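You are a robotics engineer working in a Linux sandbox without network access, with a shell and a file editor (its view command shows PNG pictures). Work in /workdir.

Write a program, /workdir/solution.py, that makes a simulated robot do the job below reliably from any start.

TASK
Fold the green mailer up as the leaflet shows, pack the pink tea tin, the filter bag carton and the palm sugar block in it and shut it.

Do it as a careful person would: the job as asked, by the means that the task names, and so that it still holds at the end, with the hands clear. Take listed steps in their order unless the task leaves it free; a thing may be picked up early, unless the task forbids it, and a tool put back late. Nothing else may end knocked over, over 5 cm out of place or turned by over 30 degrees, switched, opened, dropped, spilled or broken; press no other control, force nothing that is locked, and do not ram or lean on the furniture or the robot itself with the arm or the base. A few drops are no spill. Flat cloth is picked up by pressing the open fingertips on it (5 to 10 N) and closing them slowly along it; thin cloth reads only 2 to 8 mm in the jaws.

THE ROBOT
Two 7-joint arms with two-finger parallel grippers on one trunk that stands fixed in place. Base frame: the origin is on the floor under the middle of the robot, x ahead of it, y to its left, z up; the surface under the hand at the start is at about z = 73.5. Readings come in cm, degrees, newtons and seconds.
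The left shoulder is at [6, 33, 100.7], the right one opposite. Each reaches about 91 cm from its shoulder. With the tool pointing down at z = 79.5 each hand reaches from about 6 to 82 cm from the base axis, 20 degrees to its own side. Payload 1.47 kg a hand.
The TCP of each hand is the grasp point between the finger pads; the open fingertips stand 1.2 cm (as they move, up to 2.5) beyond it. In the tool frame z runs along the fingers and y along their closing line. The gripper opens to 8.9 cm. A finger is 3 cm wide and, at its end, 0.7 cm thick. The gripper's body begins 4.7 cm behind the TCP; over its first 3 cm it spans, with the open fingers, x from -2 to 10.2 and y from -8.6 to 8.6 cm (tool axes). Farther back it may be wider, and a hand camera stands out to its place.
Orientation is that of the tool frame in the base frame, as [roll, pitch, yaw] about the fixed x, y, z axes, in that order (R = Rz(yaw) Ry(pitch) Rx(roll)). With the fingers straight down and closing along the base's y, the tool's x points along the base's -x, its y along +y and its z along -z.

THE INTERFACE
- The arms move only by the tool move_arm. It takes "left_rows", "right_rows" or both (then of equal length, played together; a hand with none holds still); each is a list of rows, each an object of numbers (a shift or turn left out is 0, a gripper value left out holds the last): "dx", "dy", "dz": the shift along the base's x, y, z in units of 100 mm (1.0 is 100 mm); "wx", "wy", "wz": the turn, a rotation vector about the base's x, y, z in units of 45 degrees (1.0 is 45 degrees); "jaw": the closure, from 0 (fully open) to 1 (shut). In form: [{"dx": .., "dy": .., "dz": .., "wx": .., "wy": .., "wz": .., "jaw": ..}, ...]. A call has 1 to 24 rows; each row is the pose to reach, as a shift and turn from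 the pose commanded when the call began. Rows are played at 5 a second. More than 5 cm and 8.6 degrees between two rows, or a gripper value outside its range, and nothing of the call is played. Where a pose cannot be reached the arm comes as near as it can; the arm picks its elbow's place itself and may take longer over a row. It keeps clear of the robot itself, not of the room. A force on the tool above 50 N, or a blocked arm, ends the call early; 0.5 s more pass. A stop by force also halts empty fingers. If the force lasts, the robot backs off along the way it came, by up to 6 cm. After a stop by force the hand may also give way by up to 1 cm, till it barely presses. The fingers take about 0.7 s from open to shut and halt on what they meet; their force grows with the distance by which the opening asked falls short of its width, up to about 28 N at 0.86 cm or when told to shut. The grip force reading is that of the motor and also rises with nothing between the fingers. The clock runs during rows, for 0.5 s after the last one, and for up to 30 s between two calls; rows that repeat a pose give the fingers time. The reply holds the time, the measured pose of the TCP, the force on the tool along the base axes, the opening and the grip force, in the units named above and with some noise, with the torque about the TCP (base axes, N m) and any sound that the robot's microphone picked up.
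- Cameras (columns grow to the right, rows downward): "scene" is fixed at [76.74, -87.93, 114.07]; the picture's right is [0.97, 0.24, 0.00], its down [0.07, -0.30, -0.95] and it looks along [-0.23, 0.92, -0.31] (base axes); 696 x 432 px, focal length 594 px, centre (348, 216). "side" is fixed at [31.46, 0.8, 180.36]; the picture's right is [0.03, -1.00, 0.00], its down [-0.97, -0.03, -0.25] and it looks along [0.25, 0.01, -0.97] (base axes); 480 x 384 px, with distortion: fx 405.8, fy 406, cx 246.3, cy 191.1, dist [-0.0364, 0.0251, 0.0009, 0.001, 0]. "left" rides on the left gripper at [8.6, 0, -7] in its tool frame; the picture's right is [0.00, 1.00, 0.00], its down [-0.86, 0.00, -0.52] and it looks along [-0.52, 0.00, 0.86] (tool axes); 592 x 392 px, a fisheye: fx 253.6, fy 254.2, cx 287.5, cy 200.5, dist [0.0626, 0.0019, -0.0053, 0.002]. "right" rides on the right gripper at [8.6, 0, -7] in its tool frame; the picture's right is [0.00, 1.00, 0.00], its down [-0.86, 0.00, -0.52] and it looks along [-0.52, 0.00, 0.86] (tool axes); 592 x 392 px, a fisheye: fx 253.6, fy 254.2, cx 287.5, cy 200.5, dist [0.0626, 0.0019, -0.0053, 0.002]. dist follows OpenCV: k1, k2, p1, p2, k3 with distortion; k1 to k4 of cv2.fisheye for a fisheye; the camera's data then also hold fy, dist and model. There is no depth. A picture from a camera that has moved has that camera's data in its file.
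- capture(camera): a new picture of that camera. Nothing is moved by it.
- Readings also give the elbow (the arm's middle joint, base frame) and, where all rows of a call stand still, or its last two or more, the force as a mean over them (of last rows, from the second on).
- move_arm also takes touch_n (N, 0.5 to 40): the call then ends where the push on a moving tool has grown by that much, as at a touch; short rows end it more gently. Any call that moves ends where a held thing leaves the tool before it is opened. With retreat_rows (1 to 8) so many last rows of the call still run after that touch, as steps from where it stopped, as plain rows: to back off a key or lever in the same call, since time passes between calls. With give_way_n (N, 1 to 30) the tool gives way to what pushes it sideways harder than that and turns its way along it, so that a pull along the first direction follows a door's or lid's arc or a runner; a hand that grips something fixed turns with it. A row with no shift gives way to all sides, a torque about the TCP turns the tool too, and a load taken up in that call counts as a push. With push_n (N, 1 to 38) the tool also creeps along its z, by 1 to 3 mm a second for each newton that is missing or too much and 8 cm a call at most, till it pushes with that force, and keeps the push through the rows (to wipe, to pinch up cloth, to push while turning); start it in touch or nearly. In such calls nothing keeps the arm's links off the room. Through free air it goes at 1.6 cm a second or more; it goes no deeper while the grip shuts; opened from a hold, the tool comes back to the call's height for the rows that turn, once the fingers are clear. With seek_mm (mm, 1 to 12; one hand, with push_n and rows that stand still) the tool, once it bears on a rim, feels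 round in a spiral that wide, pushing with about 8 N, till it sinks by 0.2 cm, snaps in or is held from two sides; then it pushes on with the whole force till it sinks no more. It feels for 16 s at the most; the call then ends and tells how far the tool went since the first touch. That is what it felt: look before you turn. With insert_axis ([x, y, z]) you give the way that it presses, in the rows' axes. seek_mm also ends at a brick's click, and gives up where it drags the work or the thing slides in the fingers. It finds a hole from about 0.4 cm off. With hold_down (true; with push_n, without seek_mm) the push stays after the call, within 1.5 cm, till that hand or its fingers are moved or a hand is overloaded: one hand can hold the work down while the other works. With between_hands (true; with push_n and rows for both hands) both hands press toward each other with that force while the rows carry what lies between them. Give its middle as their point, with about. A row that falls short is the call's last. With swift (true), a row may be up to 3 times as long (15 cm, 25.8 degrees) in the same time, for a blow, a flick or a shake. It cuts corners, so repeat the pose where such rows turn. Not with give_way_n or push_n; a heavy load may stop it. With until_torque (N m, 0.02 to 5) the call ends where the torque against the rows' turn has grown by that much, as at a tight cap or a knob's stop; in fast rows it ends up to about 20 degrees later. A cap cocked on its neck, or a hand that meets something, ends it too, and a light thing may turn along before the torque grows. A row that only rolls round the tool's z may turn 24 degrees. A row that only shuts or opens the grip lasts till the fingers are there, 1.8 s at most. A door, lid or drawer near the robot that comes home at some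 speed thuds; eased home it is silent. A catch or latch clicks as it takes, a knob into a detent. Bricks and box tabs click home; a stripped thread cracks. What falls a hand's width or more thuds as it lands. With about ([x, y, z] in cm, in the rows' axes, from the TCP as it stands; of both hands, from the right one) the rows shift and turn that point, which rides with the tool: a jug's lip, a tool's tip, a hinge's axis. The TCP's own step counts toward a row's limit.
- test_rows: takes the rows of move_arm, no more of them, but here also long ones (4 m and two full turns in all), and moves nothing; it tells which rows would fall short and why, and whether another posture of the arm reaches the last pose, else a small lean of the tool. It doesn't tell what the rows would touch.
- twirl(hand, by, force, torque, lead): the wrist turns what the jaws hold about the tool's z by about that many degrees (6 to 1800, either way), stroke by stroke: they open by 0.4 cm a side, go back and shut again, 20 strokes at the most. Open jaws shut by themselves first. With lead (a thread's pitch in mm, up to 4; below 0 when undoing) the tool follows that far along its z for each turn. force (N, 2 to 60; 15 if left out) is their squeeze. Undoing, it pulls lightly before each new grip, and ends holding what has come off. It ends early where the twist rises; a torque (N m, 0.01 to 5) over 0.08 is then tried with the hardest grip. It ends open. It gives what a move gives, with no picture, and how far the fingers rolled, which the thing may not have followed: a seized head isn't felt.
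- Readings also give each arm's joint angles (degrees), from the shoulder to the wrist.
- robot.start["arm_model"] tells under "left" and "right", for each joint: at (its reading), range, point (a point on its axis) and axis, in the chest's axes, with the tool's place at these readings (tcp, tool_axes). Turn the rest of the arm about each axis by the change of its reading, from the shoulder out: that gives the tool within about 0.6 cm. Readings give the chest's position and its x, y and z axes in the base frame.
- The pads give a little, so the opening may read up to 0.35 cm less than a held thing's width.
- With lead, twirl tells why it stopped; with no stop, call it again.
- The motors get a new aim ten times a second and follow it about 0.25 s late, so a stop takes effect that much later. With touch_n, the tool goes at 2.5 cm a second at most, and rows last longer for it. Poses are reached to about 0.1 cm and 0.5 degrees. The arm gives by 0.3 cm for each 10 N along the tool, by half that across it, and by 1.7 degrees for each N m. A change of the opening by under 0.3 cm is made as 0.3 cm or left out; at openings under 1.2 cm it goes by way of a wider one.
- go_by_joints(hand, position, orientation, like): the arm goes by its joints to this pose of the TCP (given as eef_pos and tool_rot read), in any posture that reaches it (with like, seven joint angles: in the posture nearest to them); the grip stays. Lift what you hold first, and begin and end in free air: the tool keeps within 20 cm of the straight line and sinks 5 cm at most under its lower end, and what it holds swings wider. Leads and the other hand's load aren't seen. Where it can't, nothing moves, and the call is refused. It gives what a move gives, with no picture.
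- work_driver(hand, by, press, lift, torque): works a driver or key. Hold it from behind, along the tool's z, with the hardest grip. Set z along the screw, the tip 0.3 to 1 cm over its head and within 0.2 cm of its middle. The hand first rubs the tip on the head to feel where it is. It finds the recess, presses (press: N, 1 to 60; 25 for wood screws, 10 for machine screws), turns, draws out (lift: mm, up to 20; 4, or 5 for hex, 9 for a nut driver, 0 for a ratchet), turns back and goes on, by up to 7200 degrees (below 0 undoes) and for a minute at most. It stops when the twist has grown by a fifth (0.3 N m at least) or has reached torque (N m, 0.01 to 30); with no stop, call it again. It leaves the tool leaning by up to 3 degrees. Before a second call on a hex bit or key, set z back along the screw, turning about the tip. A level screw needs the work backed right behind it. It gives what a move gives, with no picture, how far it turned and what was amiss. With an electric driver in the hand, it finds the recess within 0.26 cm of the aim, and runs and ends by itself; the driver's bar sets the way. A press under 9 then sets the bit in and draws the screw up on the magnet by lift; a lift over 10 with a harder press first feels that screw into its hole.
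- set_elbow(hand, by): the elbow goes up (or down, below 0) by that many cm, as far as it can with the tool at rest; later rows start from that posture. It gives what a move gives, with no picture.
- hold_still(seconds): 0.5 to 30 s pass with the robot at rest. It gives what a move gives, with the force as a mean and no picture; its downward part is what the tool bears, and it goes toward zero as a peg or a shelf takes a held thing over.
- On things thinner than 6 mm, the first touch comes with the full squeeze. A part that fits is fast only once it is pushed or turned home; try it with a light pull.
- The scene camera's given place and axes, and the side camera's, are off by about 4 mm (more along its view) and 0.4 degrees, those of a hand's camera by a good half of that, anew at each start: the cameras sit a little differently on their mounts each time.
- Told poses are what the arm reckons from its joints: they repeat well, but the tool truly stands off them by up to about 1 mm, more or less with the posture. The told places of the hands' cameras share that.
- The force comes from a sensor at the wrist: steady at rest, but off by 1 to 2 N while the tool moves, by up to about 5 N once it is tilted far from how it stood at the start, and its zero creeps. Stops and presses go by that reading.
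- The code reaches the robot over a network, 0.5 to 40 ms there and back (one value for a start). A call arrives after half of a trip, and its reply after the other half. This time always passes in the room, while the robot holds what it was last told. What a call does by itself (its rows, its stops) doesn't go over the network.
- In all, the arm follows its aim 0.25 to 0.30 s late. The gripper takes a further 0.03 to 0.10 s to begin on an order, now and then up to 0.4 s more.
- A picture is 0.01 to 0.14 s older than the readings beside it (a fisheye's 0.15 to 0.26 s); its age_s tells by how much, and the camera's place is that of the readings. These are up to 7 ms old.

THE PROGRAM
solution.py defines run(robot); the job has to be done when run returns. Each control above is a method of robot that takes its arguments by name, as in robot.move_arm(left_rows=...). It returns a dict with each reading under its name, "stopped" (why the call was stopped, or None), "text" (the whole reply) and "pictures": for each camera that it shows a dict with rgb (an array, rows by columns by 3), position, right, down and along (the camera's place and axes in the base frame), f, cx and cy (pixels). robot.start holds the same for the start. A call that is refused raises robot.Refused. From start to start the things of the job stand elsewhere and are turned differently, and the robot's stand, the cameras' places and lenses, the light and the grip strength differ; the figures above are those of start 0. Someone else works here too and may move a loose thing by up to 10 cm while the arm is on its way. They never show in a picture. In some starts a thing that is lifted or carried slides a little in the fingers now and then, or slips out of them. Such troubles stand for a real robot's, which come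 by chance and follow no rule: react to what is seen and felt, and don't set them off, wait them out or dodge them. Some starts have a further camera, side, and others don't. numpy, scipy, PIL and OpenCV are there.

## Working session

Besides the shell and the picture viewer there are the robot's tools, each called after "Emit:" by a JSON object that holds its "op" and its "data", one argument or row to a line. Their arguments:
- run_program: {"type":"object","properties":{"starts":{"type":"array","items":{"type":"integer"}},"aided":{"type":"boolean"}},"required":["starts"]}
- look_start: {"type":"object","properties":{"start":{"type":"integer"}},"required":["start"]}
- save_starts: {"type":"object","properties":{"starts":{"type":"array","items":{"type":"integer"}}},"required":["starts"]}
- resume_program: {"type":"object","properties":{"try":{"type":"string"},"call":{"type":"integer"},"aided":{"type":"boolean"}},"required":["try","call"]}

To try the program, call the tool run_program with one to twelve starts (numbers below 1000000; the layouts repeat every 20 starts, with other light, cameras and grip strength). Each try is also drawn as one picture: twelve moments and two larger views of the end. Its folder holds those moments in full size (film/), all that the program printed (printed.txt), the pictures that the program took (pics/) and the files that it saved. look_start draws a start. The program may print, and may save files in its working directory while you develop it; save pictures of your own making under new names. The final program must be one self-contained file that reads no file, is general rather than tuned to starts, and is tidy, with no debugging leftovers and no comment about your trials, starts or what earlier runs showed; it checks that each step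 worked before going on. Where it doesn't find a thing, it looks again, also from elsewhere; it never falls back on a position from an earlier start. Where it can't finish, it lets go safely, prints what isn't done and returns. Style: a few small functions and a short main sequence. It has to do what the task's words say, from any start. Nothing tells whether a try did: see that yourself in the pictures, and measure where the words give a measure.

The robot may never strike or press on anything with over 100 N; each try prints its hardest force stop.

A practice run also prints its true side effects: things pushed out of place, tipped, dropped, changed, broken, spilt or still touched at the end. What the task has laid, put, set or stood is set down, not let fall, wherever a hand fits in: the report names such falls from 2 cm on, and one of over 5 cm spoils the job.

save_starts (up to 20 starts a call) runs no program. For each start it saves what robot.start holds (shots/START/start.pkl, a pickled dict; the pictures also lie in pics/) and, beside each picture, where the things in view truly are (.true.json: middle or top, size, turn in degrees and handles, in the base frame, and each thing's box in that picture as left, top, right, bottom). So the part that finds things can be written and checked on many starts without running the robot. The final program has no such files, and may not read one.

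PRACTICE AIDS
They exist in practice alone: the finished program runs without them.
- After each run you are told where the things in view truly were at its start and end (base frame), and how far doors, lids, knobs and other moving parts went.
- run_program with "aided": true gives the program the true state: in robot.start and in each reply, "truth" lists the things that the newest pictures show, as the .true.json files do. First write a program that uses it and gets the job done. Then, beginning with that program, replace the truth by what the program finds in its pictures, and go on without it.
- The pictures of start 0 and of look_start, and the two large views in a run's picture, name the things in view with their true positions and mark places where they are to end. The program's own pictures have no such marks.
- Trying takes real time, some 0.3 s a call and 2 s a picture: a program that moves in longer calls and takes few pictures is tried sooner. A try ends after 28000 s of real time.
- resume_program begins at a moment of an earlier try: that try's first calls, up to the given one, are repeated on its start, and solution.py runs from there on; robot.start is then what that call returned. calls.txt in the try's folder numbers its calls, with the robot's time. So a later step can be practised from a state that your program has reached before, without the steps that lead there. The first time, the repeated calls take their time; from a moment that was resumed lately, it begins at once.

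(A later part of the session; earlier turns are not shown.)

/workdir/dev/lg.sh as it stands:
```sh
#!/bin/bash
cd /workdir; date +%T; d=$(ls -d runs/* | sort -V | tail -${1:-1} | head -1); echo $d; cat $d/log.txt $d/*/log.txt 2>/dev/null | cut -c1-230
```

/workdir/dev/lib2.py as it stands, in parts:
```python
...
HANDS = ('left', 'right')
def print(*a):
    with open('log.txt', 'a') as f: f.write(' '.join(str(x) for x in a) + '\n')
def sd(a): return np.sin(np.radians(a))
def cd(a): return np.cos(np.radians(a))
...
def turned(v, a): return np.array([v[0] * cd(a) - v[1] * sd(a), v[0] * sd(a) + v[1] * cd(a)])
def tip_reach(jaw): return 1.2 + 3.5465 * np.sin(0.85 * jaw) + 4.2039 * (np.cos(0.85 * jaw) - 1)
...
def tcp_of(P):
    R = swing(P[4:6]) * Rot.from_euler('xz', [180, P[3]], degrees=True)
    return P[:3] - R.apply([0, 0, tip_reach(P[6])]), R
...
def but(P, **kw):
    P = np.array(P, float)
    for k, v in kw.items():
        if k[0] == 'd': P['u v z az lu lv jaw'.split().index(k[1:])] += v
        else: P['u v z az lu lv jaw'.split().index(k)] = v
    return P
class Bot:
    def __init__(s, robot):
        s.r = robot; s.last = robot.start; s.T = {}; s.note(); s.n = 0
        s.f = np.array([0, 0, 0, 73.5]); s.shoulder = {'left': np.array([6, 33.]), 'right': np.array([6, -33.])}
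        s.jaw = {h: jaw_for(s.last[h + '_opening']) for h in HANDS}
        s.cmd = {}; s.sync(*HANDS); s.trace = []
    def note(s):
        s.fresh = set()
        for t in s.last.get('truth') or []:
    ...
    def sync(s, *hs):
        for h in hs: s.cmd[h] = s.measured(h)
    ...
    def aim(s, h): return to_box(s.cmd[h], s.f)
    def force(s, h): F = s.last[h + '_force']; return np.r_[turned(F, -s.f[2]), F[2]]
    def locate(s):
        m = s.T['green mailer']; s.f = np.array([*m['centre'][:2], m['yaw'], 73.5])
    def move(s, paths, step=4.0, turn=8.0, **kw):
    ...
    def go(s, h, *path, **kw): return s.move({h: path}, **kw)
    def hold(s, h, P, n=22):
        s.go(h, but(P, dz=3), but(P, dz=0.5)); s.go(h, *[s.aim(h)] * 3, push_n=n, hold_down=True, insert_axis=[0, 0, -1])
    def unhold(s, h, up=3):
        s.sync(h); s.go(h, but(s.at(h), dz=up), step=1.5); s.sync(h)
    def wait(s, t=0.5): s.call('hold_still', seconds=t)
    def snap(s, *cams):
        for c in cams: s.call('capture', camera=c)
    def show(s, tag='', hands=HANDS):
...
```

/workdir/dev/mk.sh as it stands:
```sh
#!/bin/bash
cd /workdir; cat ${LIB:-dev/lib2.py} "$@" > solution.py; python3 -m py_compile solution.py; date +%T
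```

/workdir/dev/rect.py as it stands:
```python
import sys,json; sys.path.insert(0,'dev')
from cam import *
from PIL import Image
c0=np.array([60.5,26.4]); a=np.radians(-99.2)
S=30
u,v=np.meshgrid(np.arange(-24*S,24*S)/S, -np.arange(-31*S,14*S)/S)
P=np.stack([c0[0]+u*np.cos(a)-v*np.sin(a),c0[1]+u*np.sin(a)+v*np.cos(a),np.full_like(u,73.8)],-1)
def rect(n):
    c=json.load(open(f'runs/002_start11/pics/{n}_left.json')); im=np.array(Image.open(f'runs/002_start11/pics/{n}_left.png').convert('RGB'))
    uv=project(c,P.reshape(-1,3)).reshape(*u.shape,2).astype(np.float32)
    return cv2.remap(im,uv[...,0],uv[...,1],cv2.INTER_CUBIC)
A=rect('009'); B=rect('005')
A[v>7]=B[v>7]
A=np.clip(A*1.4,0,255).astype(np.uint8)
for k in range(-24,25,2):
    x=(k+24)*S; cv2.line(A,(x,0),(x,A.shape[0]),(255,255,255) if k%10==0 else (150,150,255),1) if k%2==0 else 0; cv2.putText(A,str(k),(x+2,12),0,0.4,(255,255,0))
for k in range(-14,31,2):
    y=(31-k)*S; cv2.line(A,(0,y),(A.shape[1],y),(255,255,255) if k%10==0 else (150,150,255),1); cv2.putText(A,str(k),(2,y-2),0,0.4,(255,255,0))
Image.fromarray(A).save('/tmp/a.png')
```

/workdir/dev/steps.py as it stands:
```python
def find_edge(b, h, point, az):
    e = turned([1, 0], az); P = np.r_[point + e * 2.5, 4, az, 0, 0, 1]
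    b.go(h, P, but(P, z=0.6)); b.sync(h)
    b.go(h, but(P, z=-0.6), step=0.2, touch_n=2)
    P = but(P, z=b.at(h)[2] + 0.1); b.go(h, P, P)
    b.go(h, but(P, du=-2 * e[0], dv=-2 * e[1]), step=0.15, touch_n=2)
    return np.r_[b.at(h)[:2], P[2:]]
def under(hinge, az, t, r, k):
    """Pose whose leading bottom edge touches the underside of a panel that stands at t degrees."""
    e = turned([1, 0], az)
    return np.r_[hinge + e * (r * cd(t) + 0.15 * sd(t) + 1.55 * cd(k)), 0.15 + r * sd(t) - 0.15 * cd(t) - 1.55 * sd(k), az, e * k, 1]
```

Emit:
{"op": "resume_program", "data": {
  "try": "020_start16",
  "call": 24,
  "aided": true
}}

```text
start 16: the program ran to its end; ended at 61 s after 17 calls; force stops 0; side effects: none; picture: runs/021_start16/film.png
truly, at the start (base frame, cm): green mailer middle [50.2, 12.3, 73.6], turned 1.0 degrees; pink tea tin middle [57.5, -29.0, 75.4], turned 13.0 degrees; green mailer inside top [50.2, 12.7, 73.8], turned 1.0 degrees; filter bag carton middle [56.1, -20.1, 75.3], turned 4.0 degrees; palm sugar block middle [54.7, -11.2, 75.3], turned 12.0 degrees; order board middle [56.1, -20.1, 73.9], turned 9.0 degrees; green mailer left outer wall middle [37.7, 12.0, 73.6], turned to -0.0 degrees (shut 90.0, open 0.0); green mailer left wall top middle [34.2, 11.9, 73.6], turned to -0.0 degrees (shut 90.0, open 0.0); green mailer left inner wall middle [30.8, 11.9, 73.6], turned to -0.0 degrees (shut 90.0, open 0.0); green mailer left back ear middle [38.4, 21.0, 73.6], turned to 0.0 degrees (shut 90.0, open 0.0); green mailer left front ear middle [38.8, 3.1, 73.6], turned to -0.0 degrees (shut 90.0, open 0.0); green mailer front wall middle [50.4, 3.3, 73.6], turned to 0.0 degrees (shut 90.0, open 0.0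); green mailer back wall middle [50.0, 21.4, 73.6], turned to -0.0 degrees (shut 90.0, open 0.0); green mailer right front ear middle [62.0, 3.7, 73.6], turned to -0.0 degrees (shut 90.0, open 0.0); green mailer left lid wing middle [39.3, 30.1, 73.6], turned to 0.0 degrees (shut 90.0, open 0.0); green mailer lid middle [49.8, 30.3, 73.6], turned to -0.0 degrees (shut 90.0, open 0.0)
truly, at the end (base frame, cm): green mailer middle [50.5, 12.5, 73.6], turned 2.0 degrees; pink tea tin middle [57.5, -29.0, 75.4], turned 13.0 degrees; green mailer inside top [50.5, 12.9, 73.8], turned 2.0 degrees; filter bag carton middle [56.1, -20.1, 75.3], turned 4.0 degrees; palm sugar block middle [54.7, -11.2, 75.3], turned 12.0 degrees; green mailer left lid wing middle [39.4, 30.2, 73.7], turned to -0.0 degrees (shut 90.0, open 0.0); green mailer left front ear middle [39.1, 5.3, 76.5], turned to -8.2 degrees (shut 90.0, open 0.0); green mailer tuck flap middle [49.6, 39.0, 73.7], turned to -0.0 degrees (shut 90.0, open 0.0); green mailer lid middle [49.9, 30.5, 73.7], turned to -0.0 degrees (shut 90.0, open 0.0); green mailer left wall top middle [34.5, 12.0, 73.7], turned to -0.0 degrees (shut 90.0, open 0.0); green mailer left inner wall middle [31.1, 11.9, 73.7], turned to -0.0 degrees (shut 90.0, open 0.0); green mailer left outer wall middle [38.0, 12.1, 73.7], turned to 0.0 degrees (shut 90.0, open 0.0); green mailer left back ear middle [38.6, 21.1, 73.7], turned to 0.0 degrees (shut 90.0, open 0.0); green mailer back wall middle [50.2, 21.6, 73.7], turned to 0.0 degrees (shut 90.0, open 0.0); green mailer front wall middle [50.7, 6.0, 76.7], turned to 78.7 degrees (shut 90.0, open 0.0); green mailer right lid wing middle [60.4, 30.9, 73.7], turned to 0.0 degrees (shut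 90.0, open 0.0)
truly, parts that move: green mailer left outer wall turns from 90 (shut) to 0 (open) degrees: -0 at the start, -0 to -0 on the way, 0 at the end; green mailer left wall top turns from 90 (shut) to 0 (open) degrees: -0 at the start, -0 to -0 on the way, -0 at the end; green mailer left inner wall turns from 90 (shut) to 0 (open) degrees: -0 at the start, -0 to -0 on the way, -0 at the end; green mailer left back ear turns from 90 (shut) to 0 (open) degrees: 0 at the start, 0 to 0 on the way, 0 at the end; green mailer left front ear turns from 90 (shut) to 0 (open) degrees: -0 at the start, -19 to -0 on the way, -8.2 at the end; green mailer front wall turns from 90 (shut) to 0 (open) degrees: 0 at the start, 0 to 144.6 on the way, 78.7 at the end; green mailer back wall turns from 90 (shut) to 0 (open) degrees: -0 at the start, -0 to -0 on the way, 0 at the end; green mailer right front ear turns from 90 (shut) to 0 (open) degrees: -0 at the start, -19 to -0 on the way, -8.2 at the end
```

```bash
cd /workdir && dev/lg.sh
```

```text
15:11:28
runs/021_start16
#2 36s 90: L[2.64,2.61,0.98] F[-3.6,2.4,27.1] R[2.48,-7.63,3.82] F[-0.5,-4.4,0.0] | box 0.0,0.0,0.0 y0 | FW=86.2
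#3 38s at 135: R[2.52,-4.60,3.14] F[-0.6,-3.2,1.5] | box 0.0,0.0,0.0 y0 | FW=131.6
#4 40s rest: R[2.44,-8.57,3.58] F[-0.1,-0.5,-0.3] | box 0.0,0.0,0.0 y0 | FW=73.8
#5 41s at 145: R[2.53,-4.28,2.82] F[-2.5,-7.0,6.7] | box 0.0,0.0,0.0 y0 | FW=138.2 LFE=-5.6 RFE=-5.6
#6 43s rest: R[2.42,-8.63,3.65] F[0.2,-0.3,-0.2] | box 0.0,0.0,0.0 y0 | FW=73.1
#7 44s at 152: R[2.53,-4.16,2.56] F[-4.6,-11.0,11.4] | box 0.0,0.0,0.0 y0 | FW=141.9 LFE=-12.4 RFE=-12.4
#8 46s rest: R[2.43,-8.52,3.57] F[-0.0,-0.2,-0.2] | box 0.0,0.0,0.0 y0 | FW=75.5 LFE=-3.1 RFE=-3.1
#9 48s at 158: R[2.56,-3.98,2.41] F[-7.8,-13.8,15.3] | box 0.0,0.0,0.0 y0 | FW=144.6 LFE=-19.0 RFE=-19.0
#10 50s rest: R[2.39,-8.58,3.59] F[-0.0,-0.1,0.1] | box 0.0,0.0,0.0 y0 | FW=78.8 LFE=-8.2 RFE=-8.2
#17 61s moved: L[-9.46,24.97,10.07] F[0.3,-0.2,0.3] R[-16.04,-3.00,14.95] F[0.1,-0.1,-0.2] | box 0.0,0.0,0.0 y0 | FW=78.7 LFE=-8.2
```

```bash
cd /workdir && cat > dev/e8.py <<'E'
def run(robot):
    b = Bot(robot); b.locate(); h = 'right'; H = np.array([2.5, -5.9])
    b.go(h, [2.5, -16, 5, -90, 0, -25, 1], but(under(H, -90, 25, 4.3, 25), dv=-3))
    arc = lambda t: under(H, -90, t, 4.3, np.interp(t, [90, 140], [25, 10]))
    b.go(h, *[arc(t) for t in range(25, 91, 13)]); b.show('90')
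    for top, w in ((100, 0), (100, 0), (100, 10), (137, 0), (137, 0), (137, 3), (137, 10), (137, 30)):
        b.go(h, *[arc(t) for t in np.linspace(90, top, 6)]); b.show(f'at {top}', [h])
        if w: b.wait(w); b.show(f'wait {w}', [h])
        b.go(h, *[arc(t) for t in np.linspace(top, 35, 10)]); b.show('rest', [h])
        b.go(h, *[arc(t) for t in np.linspace(45, 90, 5)])
    for t in (120, 110, 100, 90, 80, 70, 60): b.go(h, arc(t)); b.wait(0.5); b.show(f'back {t}', [h])
    b.wait(20); b.show('20s', [h])
E
dev/mk.sh dev/steps.py dev/e8.py
```

```text
15:11:53
```

Emit:
{"op": "resume_program", "data": {
  "try": "020_start16",
  "call": 24,
  "aided": true
}}

```text
start 16: the program ran to its end; ended at 171 s after 45 calls; force stops 0; side effects: mailer is still touched; picture: runs/022_start16/film.png
truly, at the start (base frame, cm): green mailer middle [50.2, 12.3, 73.6], turned 1.0 degrees; pink tea tin middle [57.5, -29.0, 75.4], turned 13.0 degrees; green mailer inside top [50.2, 12.7, 73.8], turned 1.0 degrees; filter bag carton middle [56.1, -20.1, 75.3], turned 4.0 degrees; palm sugar block middle [54.7, -11.2, 75.3], turned 12.0 degrees; order board middle [56.1, -20.1, 73.9], turned 9.0 degrees; green mailer left outer wall middle [37.7, 12.0, 73.6], turned to -0.0 degrees (shut 90.0, open 0.0); green mailer left wall top middle [34.2, 11.9, 73.6], turned to -0.0 degrees (shut 90.0, open 0.0); green mailer left inner wall middle [30.8, 11.9, 73.6], turned to -0.0 degrees (shut 90.0, open 0.0); green mailer left back ear middle [38.4, 21.0, 73.6], turned to 0.0 degrees (shut 90.0, open 0.0); green mailer left front ear middle [38.8, 3.1, 73.6], turned to -0.0 degrees (shut 90.0, open 0.0); green mailer front wall middle [50.4, 3.3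, 73.6], turned to 0.0 degrees (shut 90.0, open 0.0); green mailer back wall middle [50.0, 21.4, 73.6], turned to -0.0 degrees (shut 90.0, open 0.0); green mailer right front ear middle [62.0, 3.7, 73.6], turned to -0.0 degrees (shut 90.0, open 0.0); green mailer left lid wing middle [39.3, 30.1, 73.6], turned to 0.0 degrees (shut 90.0, open 0.0); green mailer lid middle [49.8, 30.3, 73.6], turned to -0.0 degrees (shut 90.0, open 0.0)
truly, at the end (base frame, cm): green mailer middle [50.6, 12.5, 73.6], turned 2.0 degrees; pink tea tin middle [57.5, -29.0, 75.4], turned 13.0 degrees; green mailer inside top [50.6, 12.9, 73.8], turned 2.0 degrees; filter bag carton middle [56.1, -20.1, 75.3], turned 4.0 degrees; palm sugar block middle [54.7, -11.2, 75.3], turned 12.0 degrees; green mailer front wall middle [50.8, 6.0, 76.7], turned to 79.5 degrees (shut 90.0, open 0.0); green mailer back wall middle [50.3, 21.5, 73.6], turned to 0.0 degrees (shut 90.0, open 0.0); green mailer right front ear middle [62.4, 6.4, 76.6], turned to -0.0 degrees (shut 90.0, open 0.0); green mailer right outer wall middle [63.1, 12.9, 73.7], turned to 0.0 degrees (shut 90.0, open 0.0); green mailer right back ear middle [62.0, 21.8, 73.7], turned to 0.0 degrees (shut 90.0, open 0.0); green mailer right wall top middle [66.6, 13.0, 73.7], turned to -0.0 degrees (shut 90.0, open 0.0); green mailer left front ear middle [39.2, 5.7, 76.6], turned to -0.0 degrees (shut 90.0, open 0.0); green mailer lid middle [50.1, 30.4, 73.7], turned to -0.0 degrees (shut 90.0, open 0.0); green mailer left back ear middle [38.7, 21.0, 73.7], turned to 0.0 degrees (shut 90.0, open 0.0); green mailer left outer wall middle [38.1, 12.1, 73.7], turned to 0.0 degrees (shut 90.0, open 0.0); green mailer right lid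 wing middle [60.6, 30.8, 73.7], turned to -0.0 degrees (shut 90.0, open 0.0)
truly, parts that move: green mailer left outer wall turns from 90 (shut) to 0 (open) degrees: -0 at the start, -0 to -0 on the way, 0 at the end; green mailer left wall top turns from 90 (shut) to 0 (open) degrees: -0 at the start, -0 to -0 on the way, -0 at the end; green mailer left inner wall turns from 90 (shut) to 0 (open) degrees: -0 at the start, -0 to -0 on the way, -0 at the end; green mailer left back ear turns from 90 (shut) to 0 (open) degrees: 0 at the start, 0 to 0 on the way, 0 at the end; green mailer left front ear turns from 90 (shut) to 0 (open) degrees: -0 at the start, -0 to -0 on the way, -0 at the end; green mailer front wall turns from 90 (shut) to 0 (open) degrees: 0 at the start, 0 to 133.9 on the way, 79.5 at the end; green mailer back wall turns from 90 (shut) to 0 (open) degrees: -0 at the start, -0 to -0 on the way, 0 at the end; green mailer right front ear turns from 90 (shut) to 0 (open) degrees: -0 at the start, -0 to -0 on the way, -0 at the end
```

```bash
cd /workdir && dev/lg.sh
```

```text
15:13:28
runs/022_start16
#2 36s 90: L[2.64,2.61,0.98] F[-3.6,2.4,27.1] R[2.48,-7.63,3.82] F[-0.5,-4.4,0.0] | box 0.0,0.0,0.0 y0 | FW=86.2
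#3 38s at 100: R[2.51,-6.88,3.85] F[0.2,-3.4,0.5] | box 0.0,0.0,0.0 y0 | FW=96.6
#4 40s rest: R[2.49,-10.95,1.84] F[-0.0,-0.1,0.0] | box 0.0,0.0,0.0 y0 | FW=47.7
#6 44s at 100: R[2.47,-6.90,3.88] F[-0.8,-3.5,-0.6] | box 0.0,0.0,0.0 y0 | FW=96.4
#7 46s rest: R[2.41,-10.94,1.83] F[-0.0,-0.2,0.0] | box 0.0,0.0,0.0 y0 | FW=50.5
#9 50s at 100: R[2.52,-6.92,3.87] F[0.7,-3.2,-0.8] | box 0.0,0.0,0.0 y0 | FW=96.5
#10 60s wait 10: R[2.52,-6.92,3.87] F[0.6,-3.3,-0.7] | box 0.0,0.0,0.0 y0 | FW=96.5
#11 62s rest: R[2.40,-10.91,1.90] F[-0.0,-0.5,-0.1] | box 0.0,0.0,0.0 y0 | FW=55.8
#13 66s at 137: R[2.50,-4.55,3.06] F[-0.5,-3.8,1.4] | box 0.0,0.0,0.0 y0 | FW=133.7
#14 68s rest: R[2.41,-10.95,1.88] F[-0.0,-0.1,-0.2] | box 0.0,0.0,0.0 y0 | FW=67.2
#16 72s at 137: R[2.46,-4.49,3.06] F[-0.8,-3.4,1.6] | box 0.0,0.0,0.0 y0 | FW=133.9
#17 74s rest: R[2.45,-10.92,1.92] F[0.0,0.0,-0.3] | box 0.0,0.0,0.0 y0 | FW=70.6
#19 77s at 137: R[2.51,-4.52,3.09] F[0.4,-2.7,1.3] | box 0.0,0.0,0.0 y0 | FW=133.3
#20 81s wait 3: R[2.51,-4.52,3.09] F[0.3,-2.7,1.7] | box 0.0,0.0,0.0 y0 | FW=133.3
#21 83s rest: R[2.44,-10.94,1.87] F[-0.2,-0.2,-0.2] | box 0.0,0.0,0.0 y0 | FW=77.0
#23 87s at 137: R[2.48,-4.54,3.10] F[-0.3,-2.2,1.7] | box 0.0,0.0,0.0 y0 | FW=133.4
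#24 97s wait 10: R[2.48,-4.54,3.09] F[0.8,-1.8,2.2] | box 0.1,-0.0,0.0 y0 | FW=133.4
#25 100s rest: R[2.46,-10.99,1.89] F[-0.2,-0.3,-0.1] | box 0.1,-0.0,0.0 y0 | FW=78.9
#27 103s at 137: R[2.49,-4.50,3.09] F[-0.7,-2.9,1.5] | box 0.1,-0.0,0.0 y0 | FW=133.9
#28 134s wait 30: R[2.50,-4.50,3.09] F[0.3,-2.8,1.5] | box 0.1,-0.0,0.0 y0 | FW=133.9
#29 136s rest: R[2.48,-10.96,1.88] F[-0.2,-0.2,0.1] | box 0.1,-0.0,0.0 y0 | FW=79.5
#32 140s back 120: R[2.43,-5.47,3.58] F[-0.9,-2.8,0.4] | box 0.1,-0.0,0.0 y0 | FW=118.0
#34 141s back 110: R[2.49,-6.08,3.84] F[0.7,-1.6,0.6] | box 0.1,-0.0,0.0 y0 | FW=108.6
#36 143s back 100: R[2.44,-6.78,3.96] F[-0.5,-1.0,-0.2] | box 0.1,-0.0,0.0 y0 | FW=98.8
#38 145s back 90: R[2.48,-7.50,3.90] F[0.3,-1.2,-0.2] | box 0.1,-0.0,0.0 y0 | FW=88.8
#40 147s back 80: R[2.41,-8.20,3.82] F[0.0,0.0,-0.1] | box 0.1,-0.0,0.0 y0 | FW=79.5
#42 148s back 70: R[2.47,-8.93,3.55] F[-0.4,-0.2,-0.1] | box 0.1,-0.0,0.0 y0 | FW=79.5
#44 150s back 60: R[2.48,-9.63,3.25] F[-0.2,-0.2,0.1] | box 0.1,-0.0,0.0 y0 | FW=79.5
#45 171s 20s: R[2.47,-9.63,3.25] F[-0.1,-0.1,0.1] | box 0.1,-0.0,0.0 y0 | FW=79.5
```

```bash
cd /workdir
python3 dev/rect.py
```

```text
(no output)
```

View /tmp/a.png

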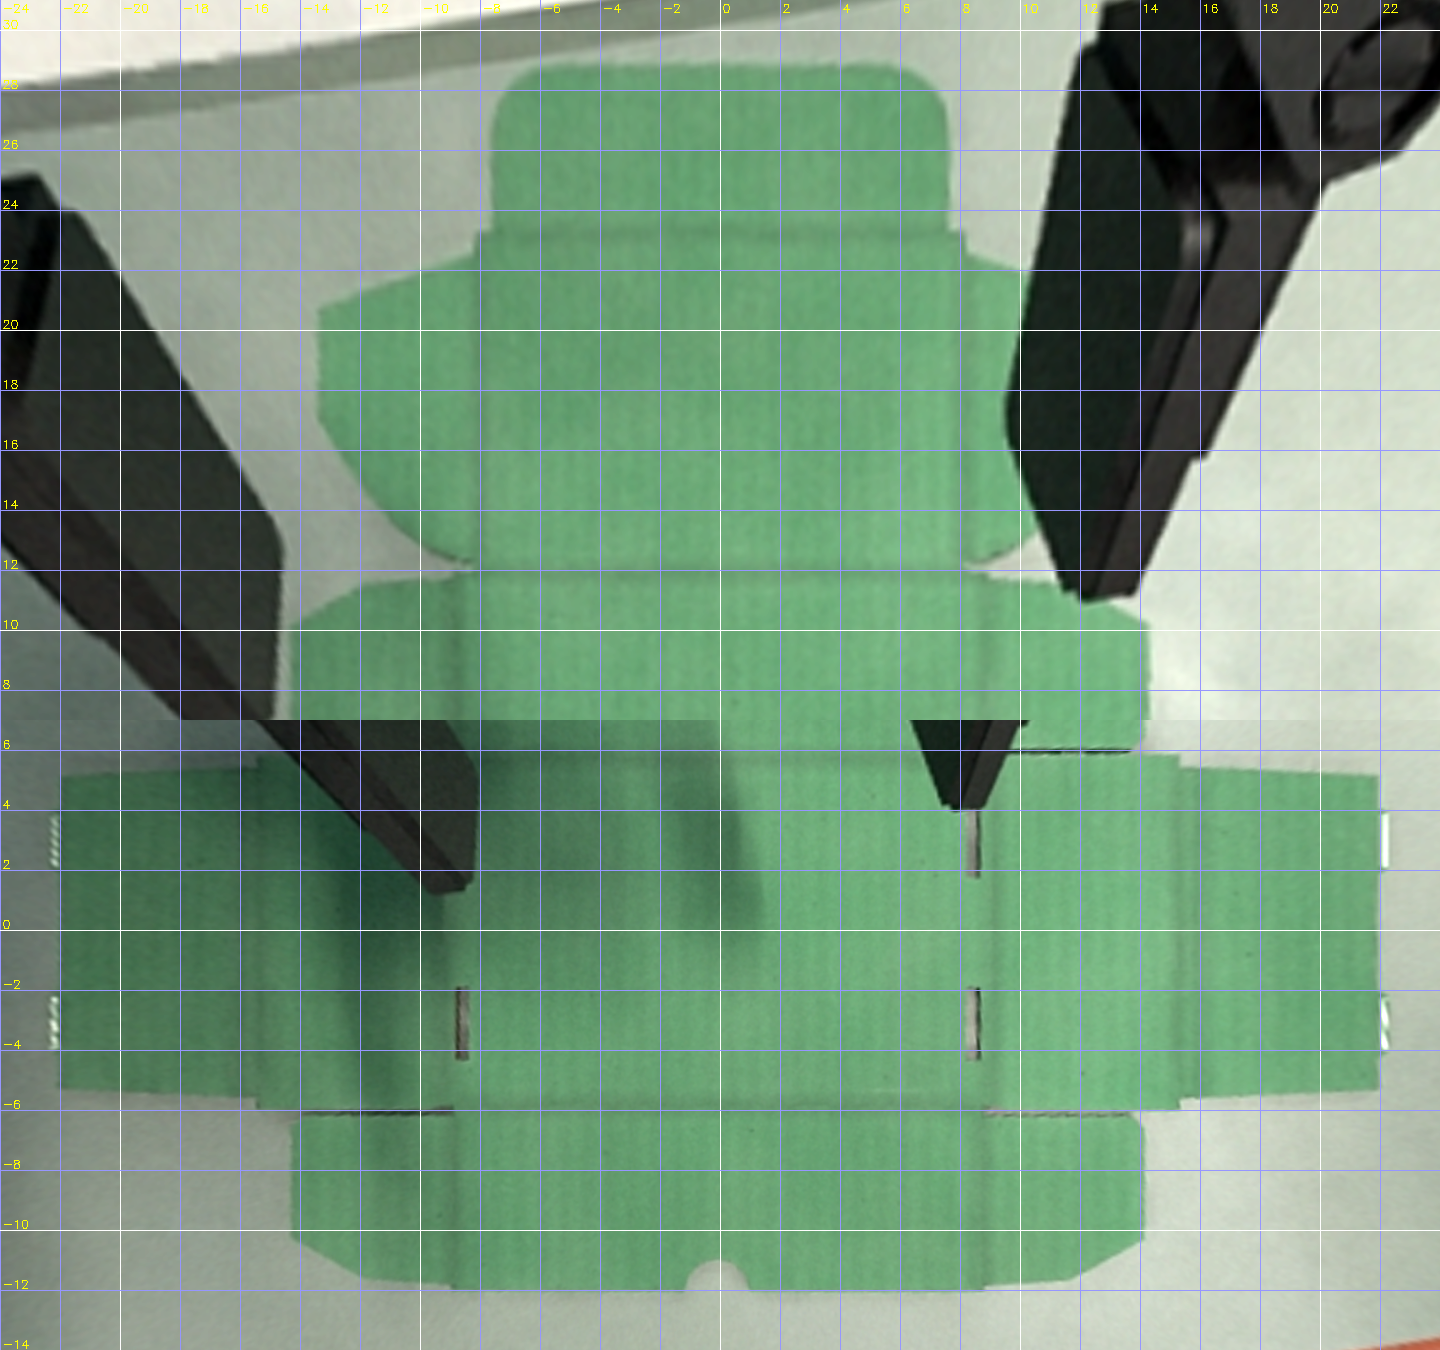

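```bash
cd /workdir && cat >> dev/steps.py <<'E'
def presser(u, v, az, k=25):
    return np.r_[u, v, 0.3 + 1.55 * sd(k), az, turned([k, 0], az), 0]
def preload(b, h, P, n):
    e = turned([1, 0], P[3]); d = 0
    for i in range(5):
        miss = n - b.force(h)[:2] @ e
        if i and miss < 0.07 * n: break
        d += (miss if i else n) / 13
        b.go(h, but(P, du=-d * e[0], dv=-d * e[1], dz=0.05), step=0.4)
    return d
def front_wall(b):
    b.move({'left': [[-2.5, 6, 22, 90, 0, 25, 0]], 'right': [[-2.5, -18, 22, -90, 0, 0, 1]]})
    b.snap('scene', 'side')
    b.hold('left', presser(-2.5, 2.7, 90), 28)
    h = 'right'; L = 6.3; H = np.array([-2.5, -5.9])
    P = find_edge(b, h, H - [0, L], -90); d = preload(b, h, P, 15.5); b.show('pre')
    ease = lambda t: np.interp(t, [20, 45, 70], [0, 0.2, 0.5])
    b.go(h, *[but(P, dv=L * (1 - cd(t)) + d - ease(t), dz=L * sd(t) + 0.1 - 0.7 * ease(t)) for t in range(4, 69, 4)]); b.show('lifted', [h])
    b.go(h, but(b.aim(h), dv=-1.2, dz=0.7), but(b.aim(h), dv=-6), step=1); b.sync(h); b.show('off', [h]); b.locate()
    arc = lambda t: under(H, -90, t, 4.3, 25)
    b.go(h, but(arc(25), dv=-3.5), *[arc(t) for t in np.linspace(25, 141, 11)]); b.wait(4); b.show('over', [h])
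    b.go(h, *[arc(t) for t in np.linspace(125, 60, 5)], but(arc(60), dv=-3, dz=6)); b.show('rest', [h])
    b.unhold('left')
def back_wall(b):
    b.locate(); h = 'left'
    b.move({'left': [[-5, 12, 12, 90, 0, 20, 0], [-11, 25, 8, 109, 0, 0, 1]], 'right': [[-8, -14, 16, -90, 0, -20, 0], but(presser(-17.5, 0, 180), dz=14)]}); b.snap('scene', 'side')
    b.hold('right', presser(-17.5, 0, 180), 22); b.locate()
    P = find_edge(b, h, np.array([-10.5, 22.05]), 109); d = preload(b, h, P, 5.5); b.show('pre')
    P = b.aim(h); L = 16.2
    for T in ((2, 4, 6), (9, 12, 15), (19, 23, 27), (32, 37, 42), (47, 52)):
        b.go(h, *[but(P, dv=-L * (1 - cd(t)), dz=L * sd(t) + 0.1) for t in T]); b.show('lift', [h])
    b.wait(1.5)
    b.go(h, but(b.aim(h), du=-1.5, dv=1), but(b.aim(h), du=-8, dv=6)); b.show('off'); b.sync(h); b.locate()
    H = np.array([-3, 5.9]); arc = lambda t: under(H, 90, t, 21, np.interp(t, [60, 120], [35, 15]))
    b.go(h, but(arc(10), du=-12, dv=4, dz=8), but(arc(10), dv=5), arc(10)); b.show('under')
    for T in ((20, 30, 40), (50, 60, 70), (80, 90, 100), (110, 120, 130), (136, 142)):
        b.go(h, *[arc(t) for t in T]); b.show('fold', [h])
    b.wait(4); b.show('over')
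    b.go(h, *[arc(t) for t in np.linspace(132, 65, 7)]); b.show('rest')
    b.go(h, but(b.aim(h), dz=10))
    b.unhold('right'); b.snap('scene', 'side')
E
cat > dev/e9.py <<'E'
def run(robot):
    b = Bot(robot); b.locate()
    front_wall(b); back_wall(b)
E
dev/mk.sh dev/steps.py dev/e9.py
```

```text
15:15:31
```

Emit:
{"op": "run_program", "data": {
  "starts": [16],
  "aided": true
}}

```text
start 16: the program ran to its end; ended at 84 s after 48 calls; force stops 0; side effects: none; picture: runs/023_start16/film.png
truly, at the start (base frame, cm): green mailer middle [50.2, 12.3, 73.6], turned 1.0 degrees; pink tea tin middle [57.5, -29.0, 75.4], turned 13.0 degrees; green mailer inside top [50.2, 12.7, 73.8], turned 1.0 degrees; filter bag carton middle [56.1, -20.1, 75.3], turned 4.0 degrees; palm sugar block middle [54.7, -11.2, 75.3], turned 12.0 degrees; order board middle [56.1, -20.1, 73.9], turned 9.0 degrees; green mailer left outer wall middle [37.7, 12.0, 73.6], turned to -0.0 degrees (shut 90.0, open 0.0); green mailer left wall top middle [34.2, 11.9, 73.6], turned to -0.0 degrees (shut 90.0, open 0.0); green mailer left inner wall middle [30.8, 11.9, 73.6], turned to -0.0 degrees (shut 90.0, open 0.0); green mailer left back ear middle [38.4, 21.0, 73.6], turned to 0.0 degrees (shut 90.0, open 0.0); green mailer left front ear middle [38.8, 3.1, 73.6], turned to -0.0 degrees (shut 90.0, open 0.0); green mailer front wall middle [50.4, 3.3, 73.6], turned to 0.0 degrees (shut 90.0, open 0.0); green mailer back wall middle [50.0, 21.4, 73.6], turned to -0.0 degrees (shut 90.0, open 0.0); green mailer right front ear middle [62.0, 3.7, 73.6], turned to -0.0 degrees (shut 90.0, open 0.0); green mailer left lid wing middle [39.3, 30.1, 73.6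], turned to 0.0 degrees (shut 90.0, open 0.0); green mailer lid middle [49.8, 30.3, 73.6], turned to -0.0 degrees (shut 90.0, open 0.0)
truly, at the end (base frame, cm): green mailer middle [50.3, 12.3, 73.6], turned 1.0 degrees; pink tea tin middle [57.5, -29.0, 75.4], turned 13.0 degrees; green mailer inside top [50.3, 12.7, 73.8], turned 1.0 degrees; filter bag carton middle [56.1, -20.1, 75.3], turned 4.0 degrees; palm sugar block middle [54.7, -11.2, 75.3], turned 12.0 degrees; green mailer left inner wall middle [30.9, 12.0, 73.7], turned to -0.9 degrees (shut 90.0, open 0.0); green mailer left wall top middle [34.3, 12.1, 73.7], turned to -0.7 degrees (shut 90.0, open 0.0); green mailer left outer wall middle [37.8, 12.1, 73.7], turned to 0.6 degrees (shut 90.0, open 0.0); green mailer left front ear middle [38.8, 5.6, 76.6], turned to -1.0 degrees (shut 90.0, open 0.0); green mailer left back ear middle [38.6, 18.9, 76.5], turned to -1.4 degrees (shut 90.0, open 0.0); green mailer tuck flap middle [50.1, 23.5, 93.5], turned to 1.5 degrees (shut 90.0, open 0.0); green mailer left lid wing middle [39.6, 21.3, 85.3], turned to 0.4 degrees (shut 90.0, open 0.0); green mailer front wall middle [50.4, 5.8, 76.7], turned to 78.1 degrees (shut 90.0, open 0.0); green mailer back wall middle [50.2, 19.1, 76.7], turned to 74.0 degrees (shut 90.0, open 0.0); green mailer lid middle [50.1, 21.4, 85.3], turned to 1.2 degrees (shut 90.0, open 0.0); green mailer right lid wing middle [60.7, 21.6, 85.3], turned to 0.2 degrees (shut 90.0, open 0.0)
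truly, parts that move: green mailer left outer wall turns from 90 (shut) to 0 (open) degrees: -0 at the start, -6.3 to 0.6 on the way, 0.6 at the end; green mailer left wall top turns from 90 (shut) to 0 (open) degrees: -0 at the start, -11.1 to -0 on the way, -0.7 at the end; green mailer left inner wall turns from 90 (shut) to 0 (open) degrees: -0 at the start, -12.2 to -0 on the way, -0.9 at the end; green mailer left back ear turns from 90 (shut) to 0 (open) degrees: 0 at the start, -1.6 to 0 on the way, -1.4 at the end; green mailer left front ear turns from 90 (shut) to 0 (open) degrees: -0 at the start, -4.2 to -0 on the way, -1 at the end; green mailer front wall turns from 90 (shut) to 0 (open) degrees: 0 at the start, 0 to 136.7 on the way, 78.1 at the end; green mailer back wall turns from 90 (shut) to 0 (open) degrees: -0 at the start, -0.4 to 135.6 on the way, 74 at the end; green mailer right front ear turns from 90 (shut) to 0 (open) degrees: -0 at the start, -4.2 to -0 on the way, -1 at the end
```

```bash
cd /workdir && dev/lg.sh
```

```text
15:16:38
runs/023_start16
#12 20s pre: L[-2.28,2.85,0.84] F[-4.6,3.2,26.3] R[-2.22,-13.50,0.16] F[-1.6,-15.4,5.2] | box 0.2,0.2,0.0 y1 | 
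#13 24s lifted: R[-2.28,-9.21,6.11] F[-0.2,-5.9,7.5] | box 0.2,0.3,0.0 y1 | FW=71.4
#14 26s off: R[-2.46,-14.93,5.72] F[0.0,0.5,-0.2] | box 0.2,0.2,0.0 y1 | FW=32.8
#16 34s over: R[-2.47,-4.20,2.56] F[-1.3,-4.7,3.6] | box 0.1,-0.0,0.0 y0 | FW=136.7 LFE=-4.2 RFE=-4.2
#17 36s rest: R[-2.60,-12.62,9.18] F[0.1,-0.1,0.0] | box 0.1,-0.0,0.0 y0 | FW=78.2 LFE=-1.0 RFE=-1.0
#29 56s pre: L[-10.94,23.55,0.13] F[-0.1,8.7,-0.1] R[-17.40,0.10,0.38] F[-3.0,-5.9,20.5] | box -0.0,-0.1,0.8 y-1 t2 | FW=78.2 LFE=-1.0 LIW=-10.7 LOW=-5.4 LWT=-10.2
#30 57s lift: L[-10.90,23.45,1.92] F[0.9,6.3,-0.2] | box -0.0,-0.2,0.9 y-1 t2 | BW=3.5 FW=78.2 LFE=-1.0 LIW=-10.3 LLW=1.9 LOW=-6.3 LWT=-10.0 lid=2.8
#31 58s lift: L[-10.91,22.93,4.43] F[0.1,5.9,0.2] | box -0.0,-0.2,0.8 y-1 t2 | BW=9.1 FW=78.2 LFE=-1.0 LIW=-10.8 LLW=4.5 LOW=-5.5 LWT=-10.1 lid=8.1
#32 59s lift: L[-10.94,21.68,7.55] F[0.2,4.7,0.4] | box -0.0,-0.2,0.8 y-1 t2 | BW=18.0 FW=78.2 LFE=-1.0 LIW=-11.0 LLW=7.0 LOW=-4.9 LWT=-10.4 lid=12.6
#33 60s lift: L[-10.94,19.17,11.10] F[-0.4,2.9,0.4] | box -0.0,-0.2,0.6 y-1 t2 | BW=33.4 FW=78.2 LFE=-1.0 LIW=-11.6 LLW=8.2 LOW=-4.3 LWT=-10.7 lid=12.9
#34 61s lift: L[-10.89,17.10,13.00] F[-0.2,2.4,0.6] | box -0.0,-0.2,0.6 y-1 t2 | BW=43.7 FW=78.2 LFE=-1.0 LIW=-11.8 LLW=8.2 LOW=-3.9 LWT=-10.8 lid=12.9
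#36 65s off: L[-18.88,23.02,12.95] F[0.0,0.0,0.0] R[-17.48,0.12,0.35] F[-4.3,-6.9,21.2] | box -0.0,-0.2,0.6 y-1 t3 | BW=12.2 FW=78.1 LFE=-1.0 LIW=-11.2 LOW=-5.1 LWT=-10.6 lid=-1.3 ROW=1.3
#37 68s under: L[-3.08,27.86,2.85] F[0.9,-1.5,-0.1] R[-17.49,0.02,0.34] F[-4.3,-5.6,20.8] | box -0.1,0.0,0.7 y0 t3 | BW=15.4 FW=78.1 LFE=-1.0 LIW=-11.2 LOW=-5.2 LWT=-10.6
#38 69s fold: L[-3.05,23.35,12.68] F[0.7,-0.7,-0.8] | box -0.1,0.0,1.2 y0 t1 | BW=35.2 FW=78.1 LFE=-1.0 LIW=-9.9 LOW=-6.2 LWT=-9.5 lid=6.5 TF=1.5
#39 70s fold: L[-3.05,14.54,19.11] F[1.1,-0.0,-0.1] | box -0.1,0.0,1.2 y0 t1 | BW=61.8 FW=78.1 LFE=-1.0 LIW=-9.9 LOW=-5.9 LWT=-9.4 lid=10.3 TF=2.6
#40 71s fold: L[-3.02,3.92,20.32] F[1.4,-0.0,0.2] | box -0.1,0.0,1.0 y0 t1 | BW=93.8 FW=78.1 LFE=-1.0 LIW=-10.9 LOW=-4.4 LWT=-10.0 lid=9.4 TF=2.6
#41 72s fold: L[-3.03,-6.00,16.01] F[0.6,0.2,0.6] | box -0.1,0.0,0.6 y0 t2 | BW=125.1 FW=78.1 LFE=-1.0 LIW=-11.6 LOW=-4.0 LWT=-10.9 lid=8.7 TF=2.5
#42 73s fold: L[-3.06,-9.06,12.86] F[0.6,0.4,0.6] | box -0.1,0.0,0.6 y0 t2 | BW=135.5 FW=78.1 LFE=-1.0 LIW=-12.1 LOW=-3.0 LWT=-11.1 lid=10.9 TF=2.5
#43 78s over: L[-3.07,-9.05,12.87] F[0.3,-0.3,0.8] R[-17.53,0.06,0.32] F[-4.6,-5.4,20.8] | box -0.1,0.0,0.5 y0 t2 | BW=135.6 FW=78.1 LBE=-1.6 LFE=-1.0 LIW=-12.2 LOW=-3.0 LWT=-11.1 lid=10.7 TF=2.5
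#44 81s rest: L[-3.07,16.17,18.34] F[0.9,-1.1,-0.2] R[-17.55,0.06,0.31] F[-4.8,-5.7,21.2] | box -0.1,0.0,0.6 y0 t2 | BW=74.1 FW=78.1 LBE=-1.4 LFE=-1.0 LIW=-11.6 LOW=-4.1 LWT=-10.9 lid=1.2 TF=1.5
```

```bash
cd /workdir && cat > dev/geo.py <<'E'
import numpy as np, cv2
from scipy.spatial.transform import Rotation as Rot
exec(open('/workdir/dev/lib2.py').read().split('class Bot')[0].replace('def print','def _print'))
def opening(j): return 2 * (0.9 + 3.5465 * np.cos(0.85 * j) - 4.2039 * np.sin(0.85 * j))
def boxes(j):
    w = max(opening(j), 0) / 2; t = tip_reach(j); B = {}
    for s, n in ((1, '+'), (-1, '-')):
        for name, x, y0, y1, z0, z1 in (('tip', 1.55, w, w + .65, t - 1.1, t), ('finger', 1.55, w, w + 1.25, t - 4.2, t - 1.1), ('root', 1.55, w, w + 2.3, t - 5.5, t - 4.2),
                ('root2', 1.9, w + .3, w + 3.4, t - 6.8, t - 5.5), ('knuckle', 1.9, 2, np.interp(j, [0, .5, 1], [8.6, 7.3, 5.1]), -9.5, np.interp(j, [0, .5, 1], [-5.3, -4.3, -3.5]))):
            B[name + n] = np.array([[-x, min(s * y0, s * y1), z0], [x, max(s * y0, s * y1), z1]])
    B['palm'] = np.array([[-2, -5.2, -8], [3.7, 5.2, -4.7]]); B['body'] = np.array([[-3.7, -5.2, -16], [3.7, 5.2, -8]])
    B['bbox'] = np.array([[-5.6, -2.5, -12], [-3, 2.5, -8]]); B['cam'] = np.array([[7.2, -1.6, -10.4], [11.4, 1.6, -6.2]])
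    B['rod'] = np.array([[3.7, -.7, -11.5], [9, .7, -8.5]]); B['wrist'] = np.array([[-4, -4, -29], [4, 4, -16]])
    return B
def dist(P, pts, skip=()):
    p, R = tcp_of(np.array(P, float)); q = R.inv().apply(pts - p); best = (99, '')
    for n, (lo, hi) in boxes(P[6]).items():
        if n.rstrip('+-') in skip: continue
        d = np.maximum(lo - q, q - hi); d = np.linalg.norm(np.maximum(d, 0), axis=1) + np.minimum(d.max(1), 0)
        if d.min() < best[0]: best = (d.min(), n)
    return best
def hand_pts(P, skip=(), n=4):
    p, R = tcp_of(np.array(P, float)); out = []
    for k, (lo, hi) in boxes(P[6]).items():
        if k.rstrip('+-') in skip: continue
        g = np.stack(np.meshgrid(*[np.linspace(a, b, n) for a, b in zip(lo, hi)]), -1).reshape(-1, 3); out.append(g)
    return R.apply(np.vstack(out)) + p
def rectp(x, y0, y1): return [(-x, y0), (x, y0), (x, y1), (-x, y1)]
# name: parent, hinge point, outward azimuth, outline (flat coordinates)
PANELS = {'base': (None, (0, 0), 0, rectp(9.3, -5.9, 5.9)), 'front': ('base', (0, -5.9), -90, rectp(9, -12.2, -5.9)), 'back': ('base', (0, 5.9), 90, rectp(9, 5.9, 12.2)),
    'lid': ('back', (0, 12.2), 90, rectp(8.2, 12.2, 23.67)), 'tuck': ('lid', (0, 23.67), 90, [(-7.7, 23.67), (7.7, 23.67), (7.7, 27.5), (7.1, 28.7), (6, 29.3), (-6, 29.3), (-7.1, 28.7), (-7.7, 27.5)])}
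for s, n in ((1, 'R'), (-1, 'L')):
    m = lambda o, t=1: [(s * x, t * y) for x, y in o]; a = 90 - 90 * s
    ear = [(9, 6.1), (13.9, 6.1), (14.3, 6.6), (14.3, 10.4), (12, 11.75), (9, 12)]
    PANELS['fear' + n] = ('front', (9 * s, -9), a, m(ear, -1)); PANELS['bear' + n] = ('back', (9 * s, 9), a, m(ear))
    PANELS['outer' + n] = ('base', (9.3 * s, 0), a, m([(9.3, -5.9), (15.63, -5.9), (15.63, 5.9), (9.3, 5.9)]))
    PANELS['top' + n] = ('outer' + n, (15.63 * s, 0), a, m([(15.63, -5.5), (16.3, -5.5), (16.3, 5.5), (15.63, 5.5)]))
    PANELS['inner' + n] = ('top' + n, (16.3 * s, 0), a, m([(16.3, -5.5), (22.4, -5.2), (22.4, 5.2), (16.3, 5.5)]))
    PANELS['wing' + n] = ('lid', (8.2 * s, 18), a, m([(8.2, 12.4), (9.5, 12.7), (11, 13.7), (12.5, 15.4), (13.6, 17.3), (13.6, 21), (8.2, 22.85)]))
def place(name, pts, ang):
    pts = np.array(pts, float)
    if pts.shape[-1] == 2: pts = np.c_[pts, np.full(len(pts), 0.15)]
    while PANELS[name][0]:
        par, h, a, _ = PANELS[name]; h = np.array([*h, 0.15])
        pts = Rot.from_rotvec(np.array([sd(a), -cd(a), 0]) * ang.get(name, 0), degrees=True).apply(pts - h) + h; name = par
    return pts
_fill = {}
def cloud(ang, only=None, skip=()):
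    out = []
    for n, (_, _, _, o) in PANELS.items():
        if n in skip or (only and n not in only): continue
        if n not in _fill:
            o = np.array(o, np.float32); g = np.stack(np.meshgrid(*[np.arange(a, b, 0.8) for a, b in zip(o.min(0), o.max(0))]), -1).reshape(-1, 2)
            g = [p for p in g if cv2.pointPolygonTest(o, (float(p[0]), float(p[1])), False) > 0]
            e = np.vstack([np.linspace(a, b, int(np.linalg.norm(b - a) / 0.4) + 2) for a, b in zip(o, np.roll(o, 1, 0))])
            _fill[n] = np.vstack([e] + g)
        out.append(place(n, _fill[n], ang))
    return np.vstack(out)
def draw(ang, poses, path='/tmp/a.png', S=14, views=((0, 1), (0, 2), (1, 2))):
    tiles = []
    for ax in views:
        im = np.full((560, 620, 3), 255, np.uint8); o = np.array([310, 300 if ax[1] == 1 else 520])
        px = lambda p: (p[:, list(ax)] * [S, -S] + o).astype(np.int32)
        for n, (_, _, _, ol) in PANELS.items(): cv2.polylines(im, [px(place(n, ol, ang))], True, (0, 150, 0), 2)
        for i, P in enumerate(poses):
            p, R = tcp_of(np.array(P, float))
            for lo, hi in boxes(P[6]).values():
                g = np.stack(np.meshgrid(*zip(lo, hi)), -1).reshape(-1, 3)
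                cv2.polylines(im, [cv2.convexHull(px(R.apply(g) + p))], True, [(200, 0, 0), (0, 0, 200), (0, 0, 0), (200, 0, 200)][i % 4], 1)
        tiles.append(im)
    cv2.imwrite(path, np.hstack(tiles))
E
cat > dev/s1.py <<'E'
import sys; sys.path.insert(0,'dev')
from geo import *
import itertools
def touch(name, ang, flat, az, lean, jaw=1):
    """pose whose tip box just touches the panel's underside at the flat point"""
    c, n = place(name, [[*flat, 0], [*flat, -1]], ang); n = n - c
    P = np.array([0, 0, 0, az, *lean, jaw]); R = tcp_of(P)[1]; m = R.inv().apply(n)
    off = R.apply([1.55 * np.clip(m[0] * 3, -1, 1), 0.65 * np.clip(m[1] * 3, -1, 1), 0])
    P[:3] = c + off; return P
for ear, sg in (('bearR', 1), ('fearR', -1)):
  base = dict(front=80, back=77, fearR=0)
  if ear == 'bearR': base['fearR'] = 95
  for t, wall in ((0, 77), (30, 88), (60, 88), (90, 80), (125, 75), (160, 68)):
    ang = {**base, ear: t, ('back' if sg > 0 else 'front'): wall}
    A = cloud(ang, skip=(ear,)); E = cloud(ang, only=(ear,)); res = []
    for az in range(0, 360, 30):
        best = []
        for lu, lv in itertools.product(range(-15, 61, 15), range(-45, 46, 15)):
            if np.hypot(lu, lv) > 62: continue
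            P = touch(ear, ang, (13.2, sg * 8.4), az, (lu, lv))
            d = min(dist(P, A)[0], dist(P, E, ('tip', 'finger'))[0] + .5, dist(P, E)[0] * 3 + 2.2, hand_pts(P, n=2)[:, 2].min() + .3)
            best.append((round(d, 1), lu, lv))
        ok = [b for b in best if b[0] >= 1.0]
        res.append(f"az{az}:" + ' '.join(f"{b[1]},{b[2]}" for b in ok))
    if ear=='bearR': print(ear, t); print('\n'.join('   '+r for r in res if not r.endswith(':')))
  break
E
python3 dev/s1.py
```

```text
bearR 0
   az0:15,-45 30,30 30,45
   az30:15,-45 30,-45 45,-30 45,-15
   az60:0,-45 15,-45 30,-45 45,15
   az90:0,-45 15,-45 30,-45
   az120:15,-45 30,-45
   az150:15,-45 60,-15 60,15
   az180:15,-45
   az210:45,-30 45,-15
   az240:30,-45
   az330:15,-45 45,15 45,30
bearR 30
   az0:30,-15
   az60:0,-45 45,-15
   az90:45,-15
   az120:30,-45
   az150:60,-15 60,0 60,15
   az180:30,-15
   az240:45,-15
   az270:45,-15
   az300:45,0
   az330:30,-15
bearR 60
   az0:30,-15
   az30:0,-45 30,-45 30,-30
   az60:30,-30 45,-30 45,-15
   az90:30,-45
   az120:60,-15
   az210:30,-30
   az240:30,-30 45,-30 45,-15
   az270:45,0
   az300:15,-15
bearR 90
   az0:30,-15
   az30:15,-30 15,-15 30,-45 30,-30 30,-15
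   az60:15,-45 15,-30 15,-15 30,-45 30,-30 30,-15 45,-30 45,-15
   az90:45,-30 45,-15 45,0
   az120:45,15
   az150:30,-15
   az180:30,-15
   az210:15,-30 15,-15 30,-45 30,-30 30,-15
   az240:15,-30 15,-15 30,-30 30,-15 45,-30 45,-15
   az270:0,-15 45,-30 45,-15 45,0
   az300:30,-15 30,0
   az330:0,0 30,-15 30,0
bearR 125
   az0:-15,-15 -15,0 0,0
   az30:-15,-15 0,-15 15,-15
   az150:-15,-15
   az180:-15,-15 -15,0 0,0
   az210:-15,-15 0,-15 15,-15 30,-15
   az240:-15,-15 0,0 15,0 30,0
   az300:-15,-15 -15,0 0,-15 0,0 15,0
   az330:-15,-15
bearR 160
   az0:-15,-30 -15,-15
   az30:-15,-30 -15,-15 0,-15
   az60:-15,-30
   az90:-15,-30 0,-30
   az120:-15,-30 0,-30 15,-30
   az150:-15,-30 0,-30 0,-15 15,-15 30,-15
   az180:-15,-30 -15,-15
   az210:-15,-15 0,-15
   az240:-15,0 0,-15 0,0 15,0 30,0 60,0
   az270:-15,-15 -15,0 0,-15 0,0 15,-15 15,0 30,0 45,0
   az300:-15,-15 -15,0 0,-15 0,0 15,-15 15,0
   az330:-15,-15 0,-15
```

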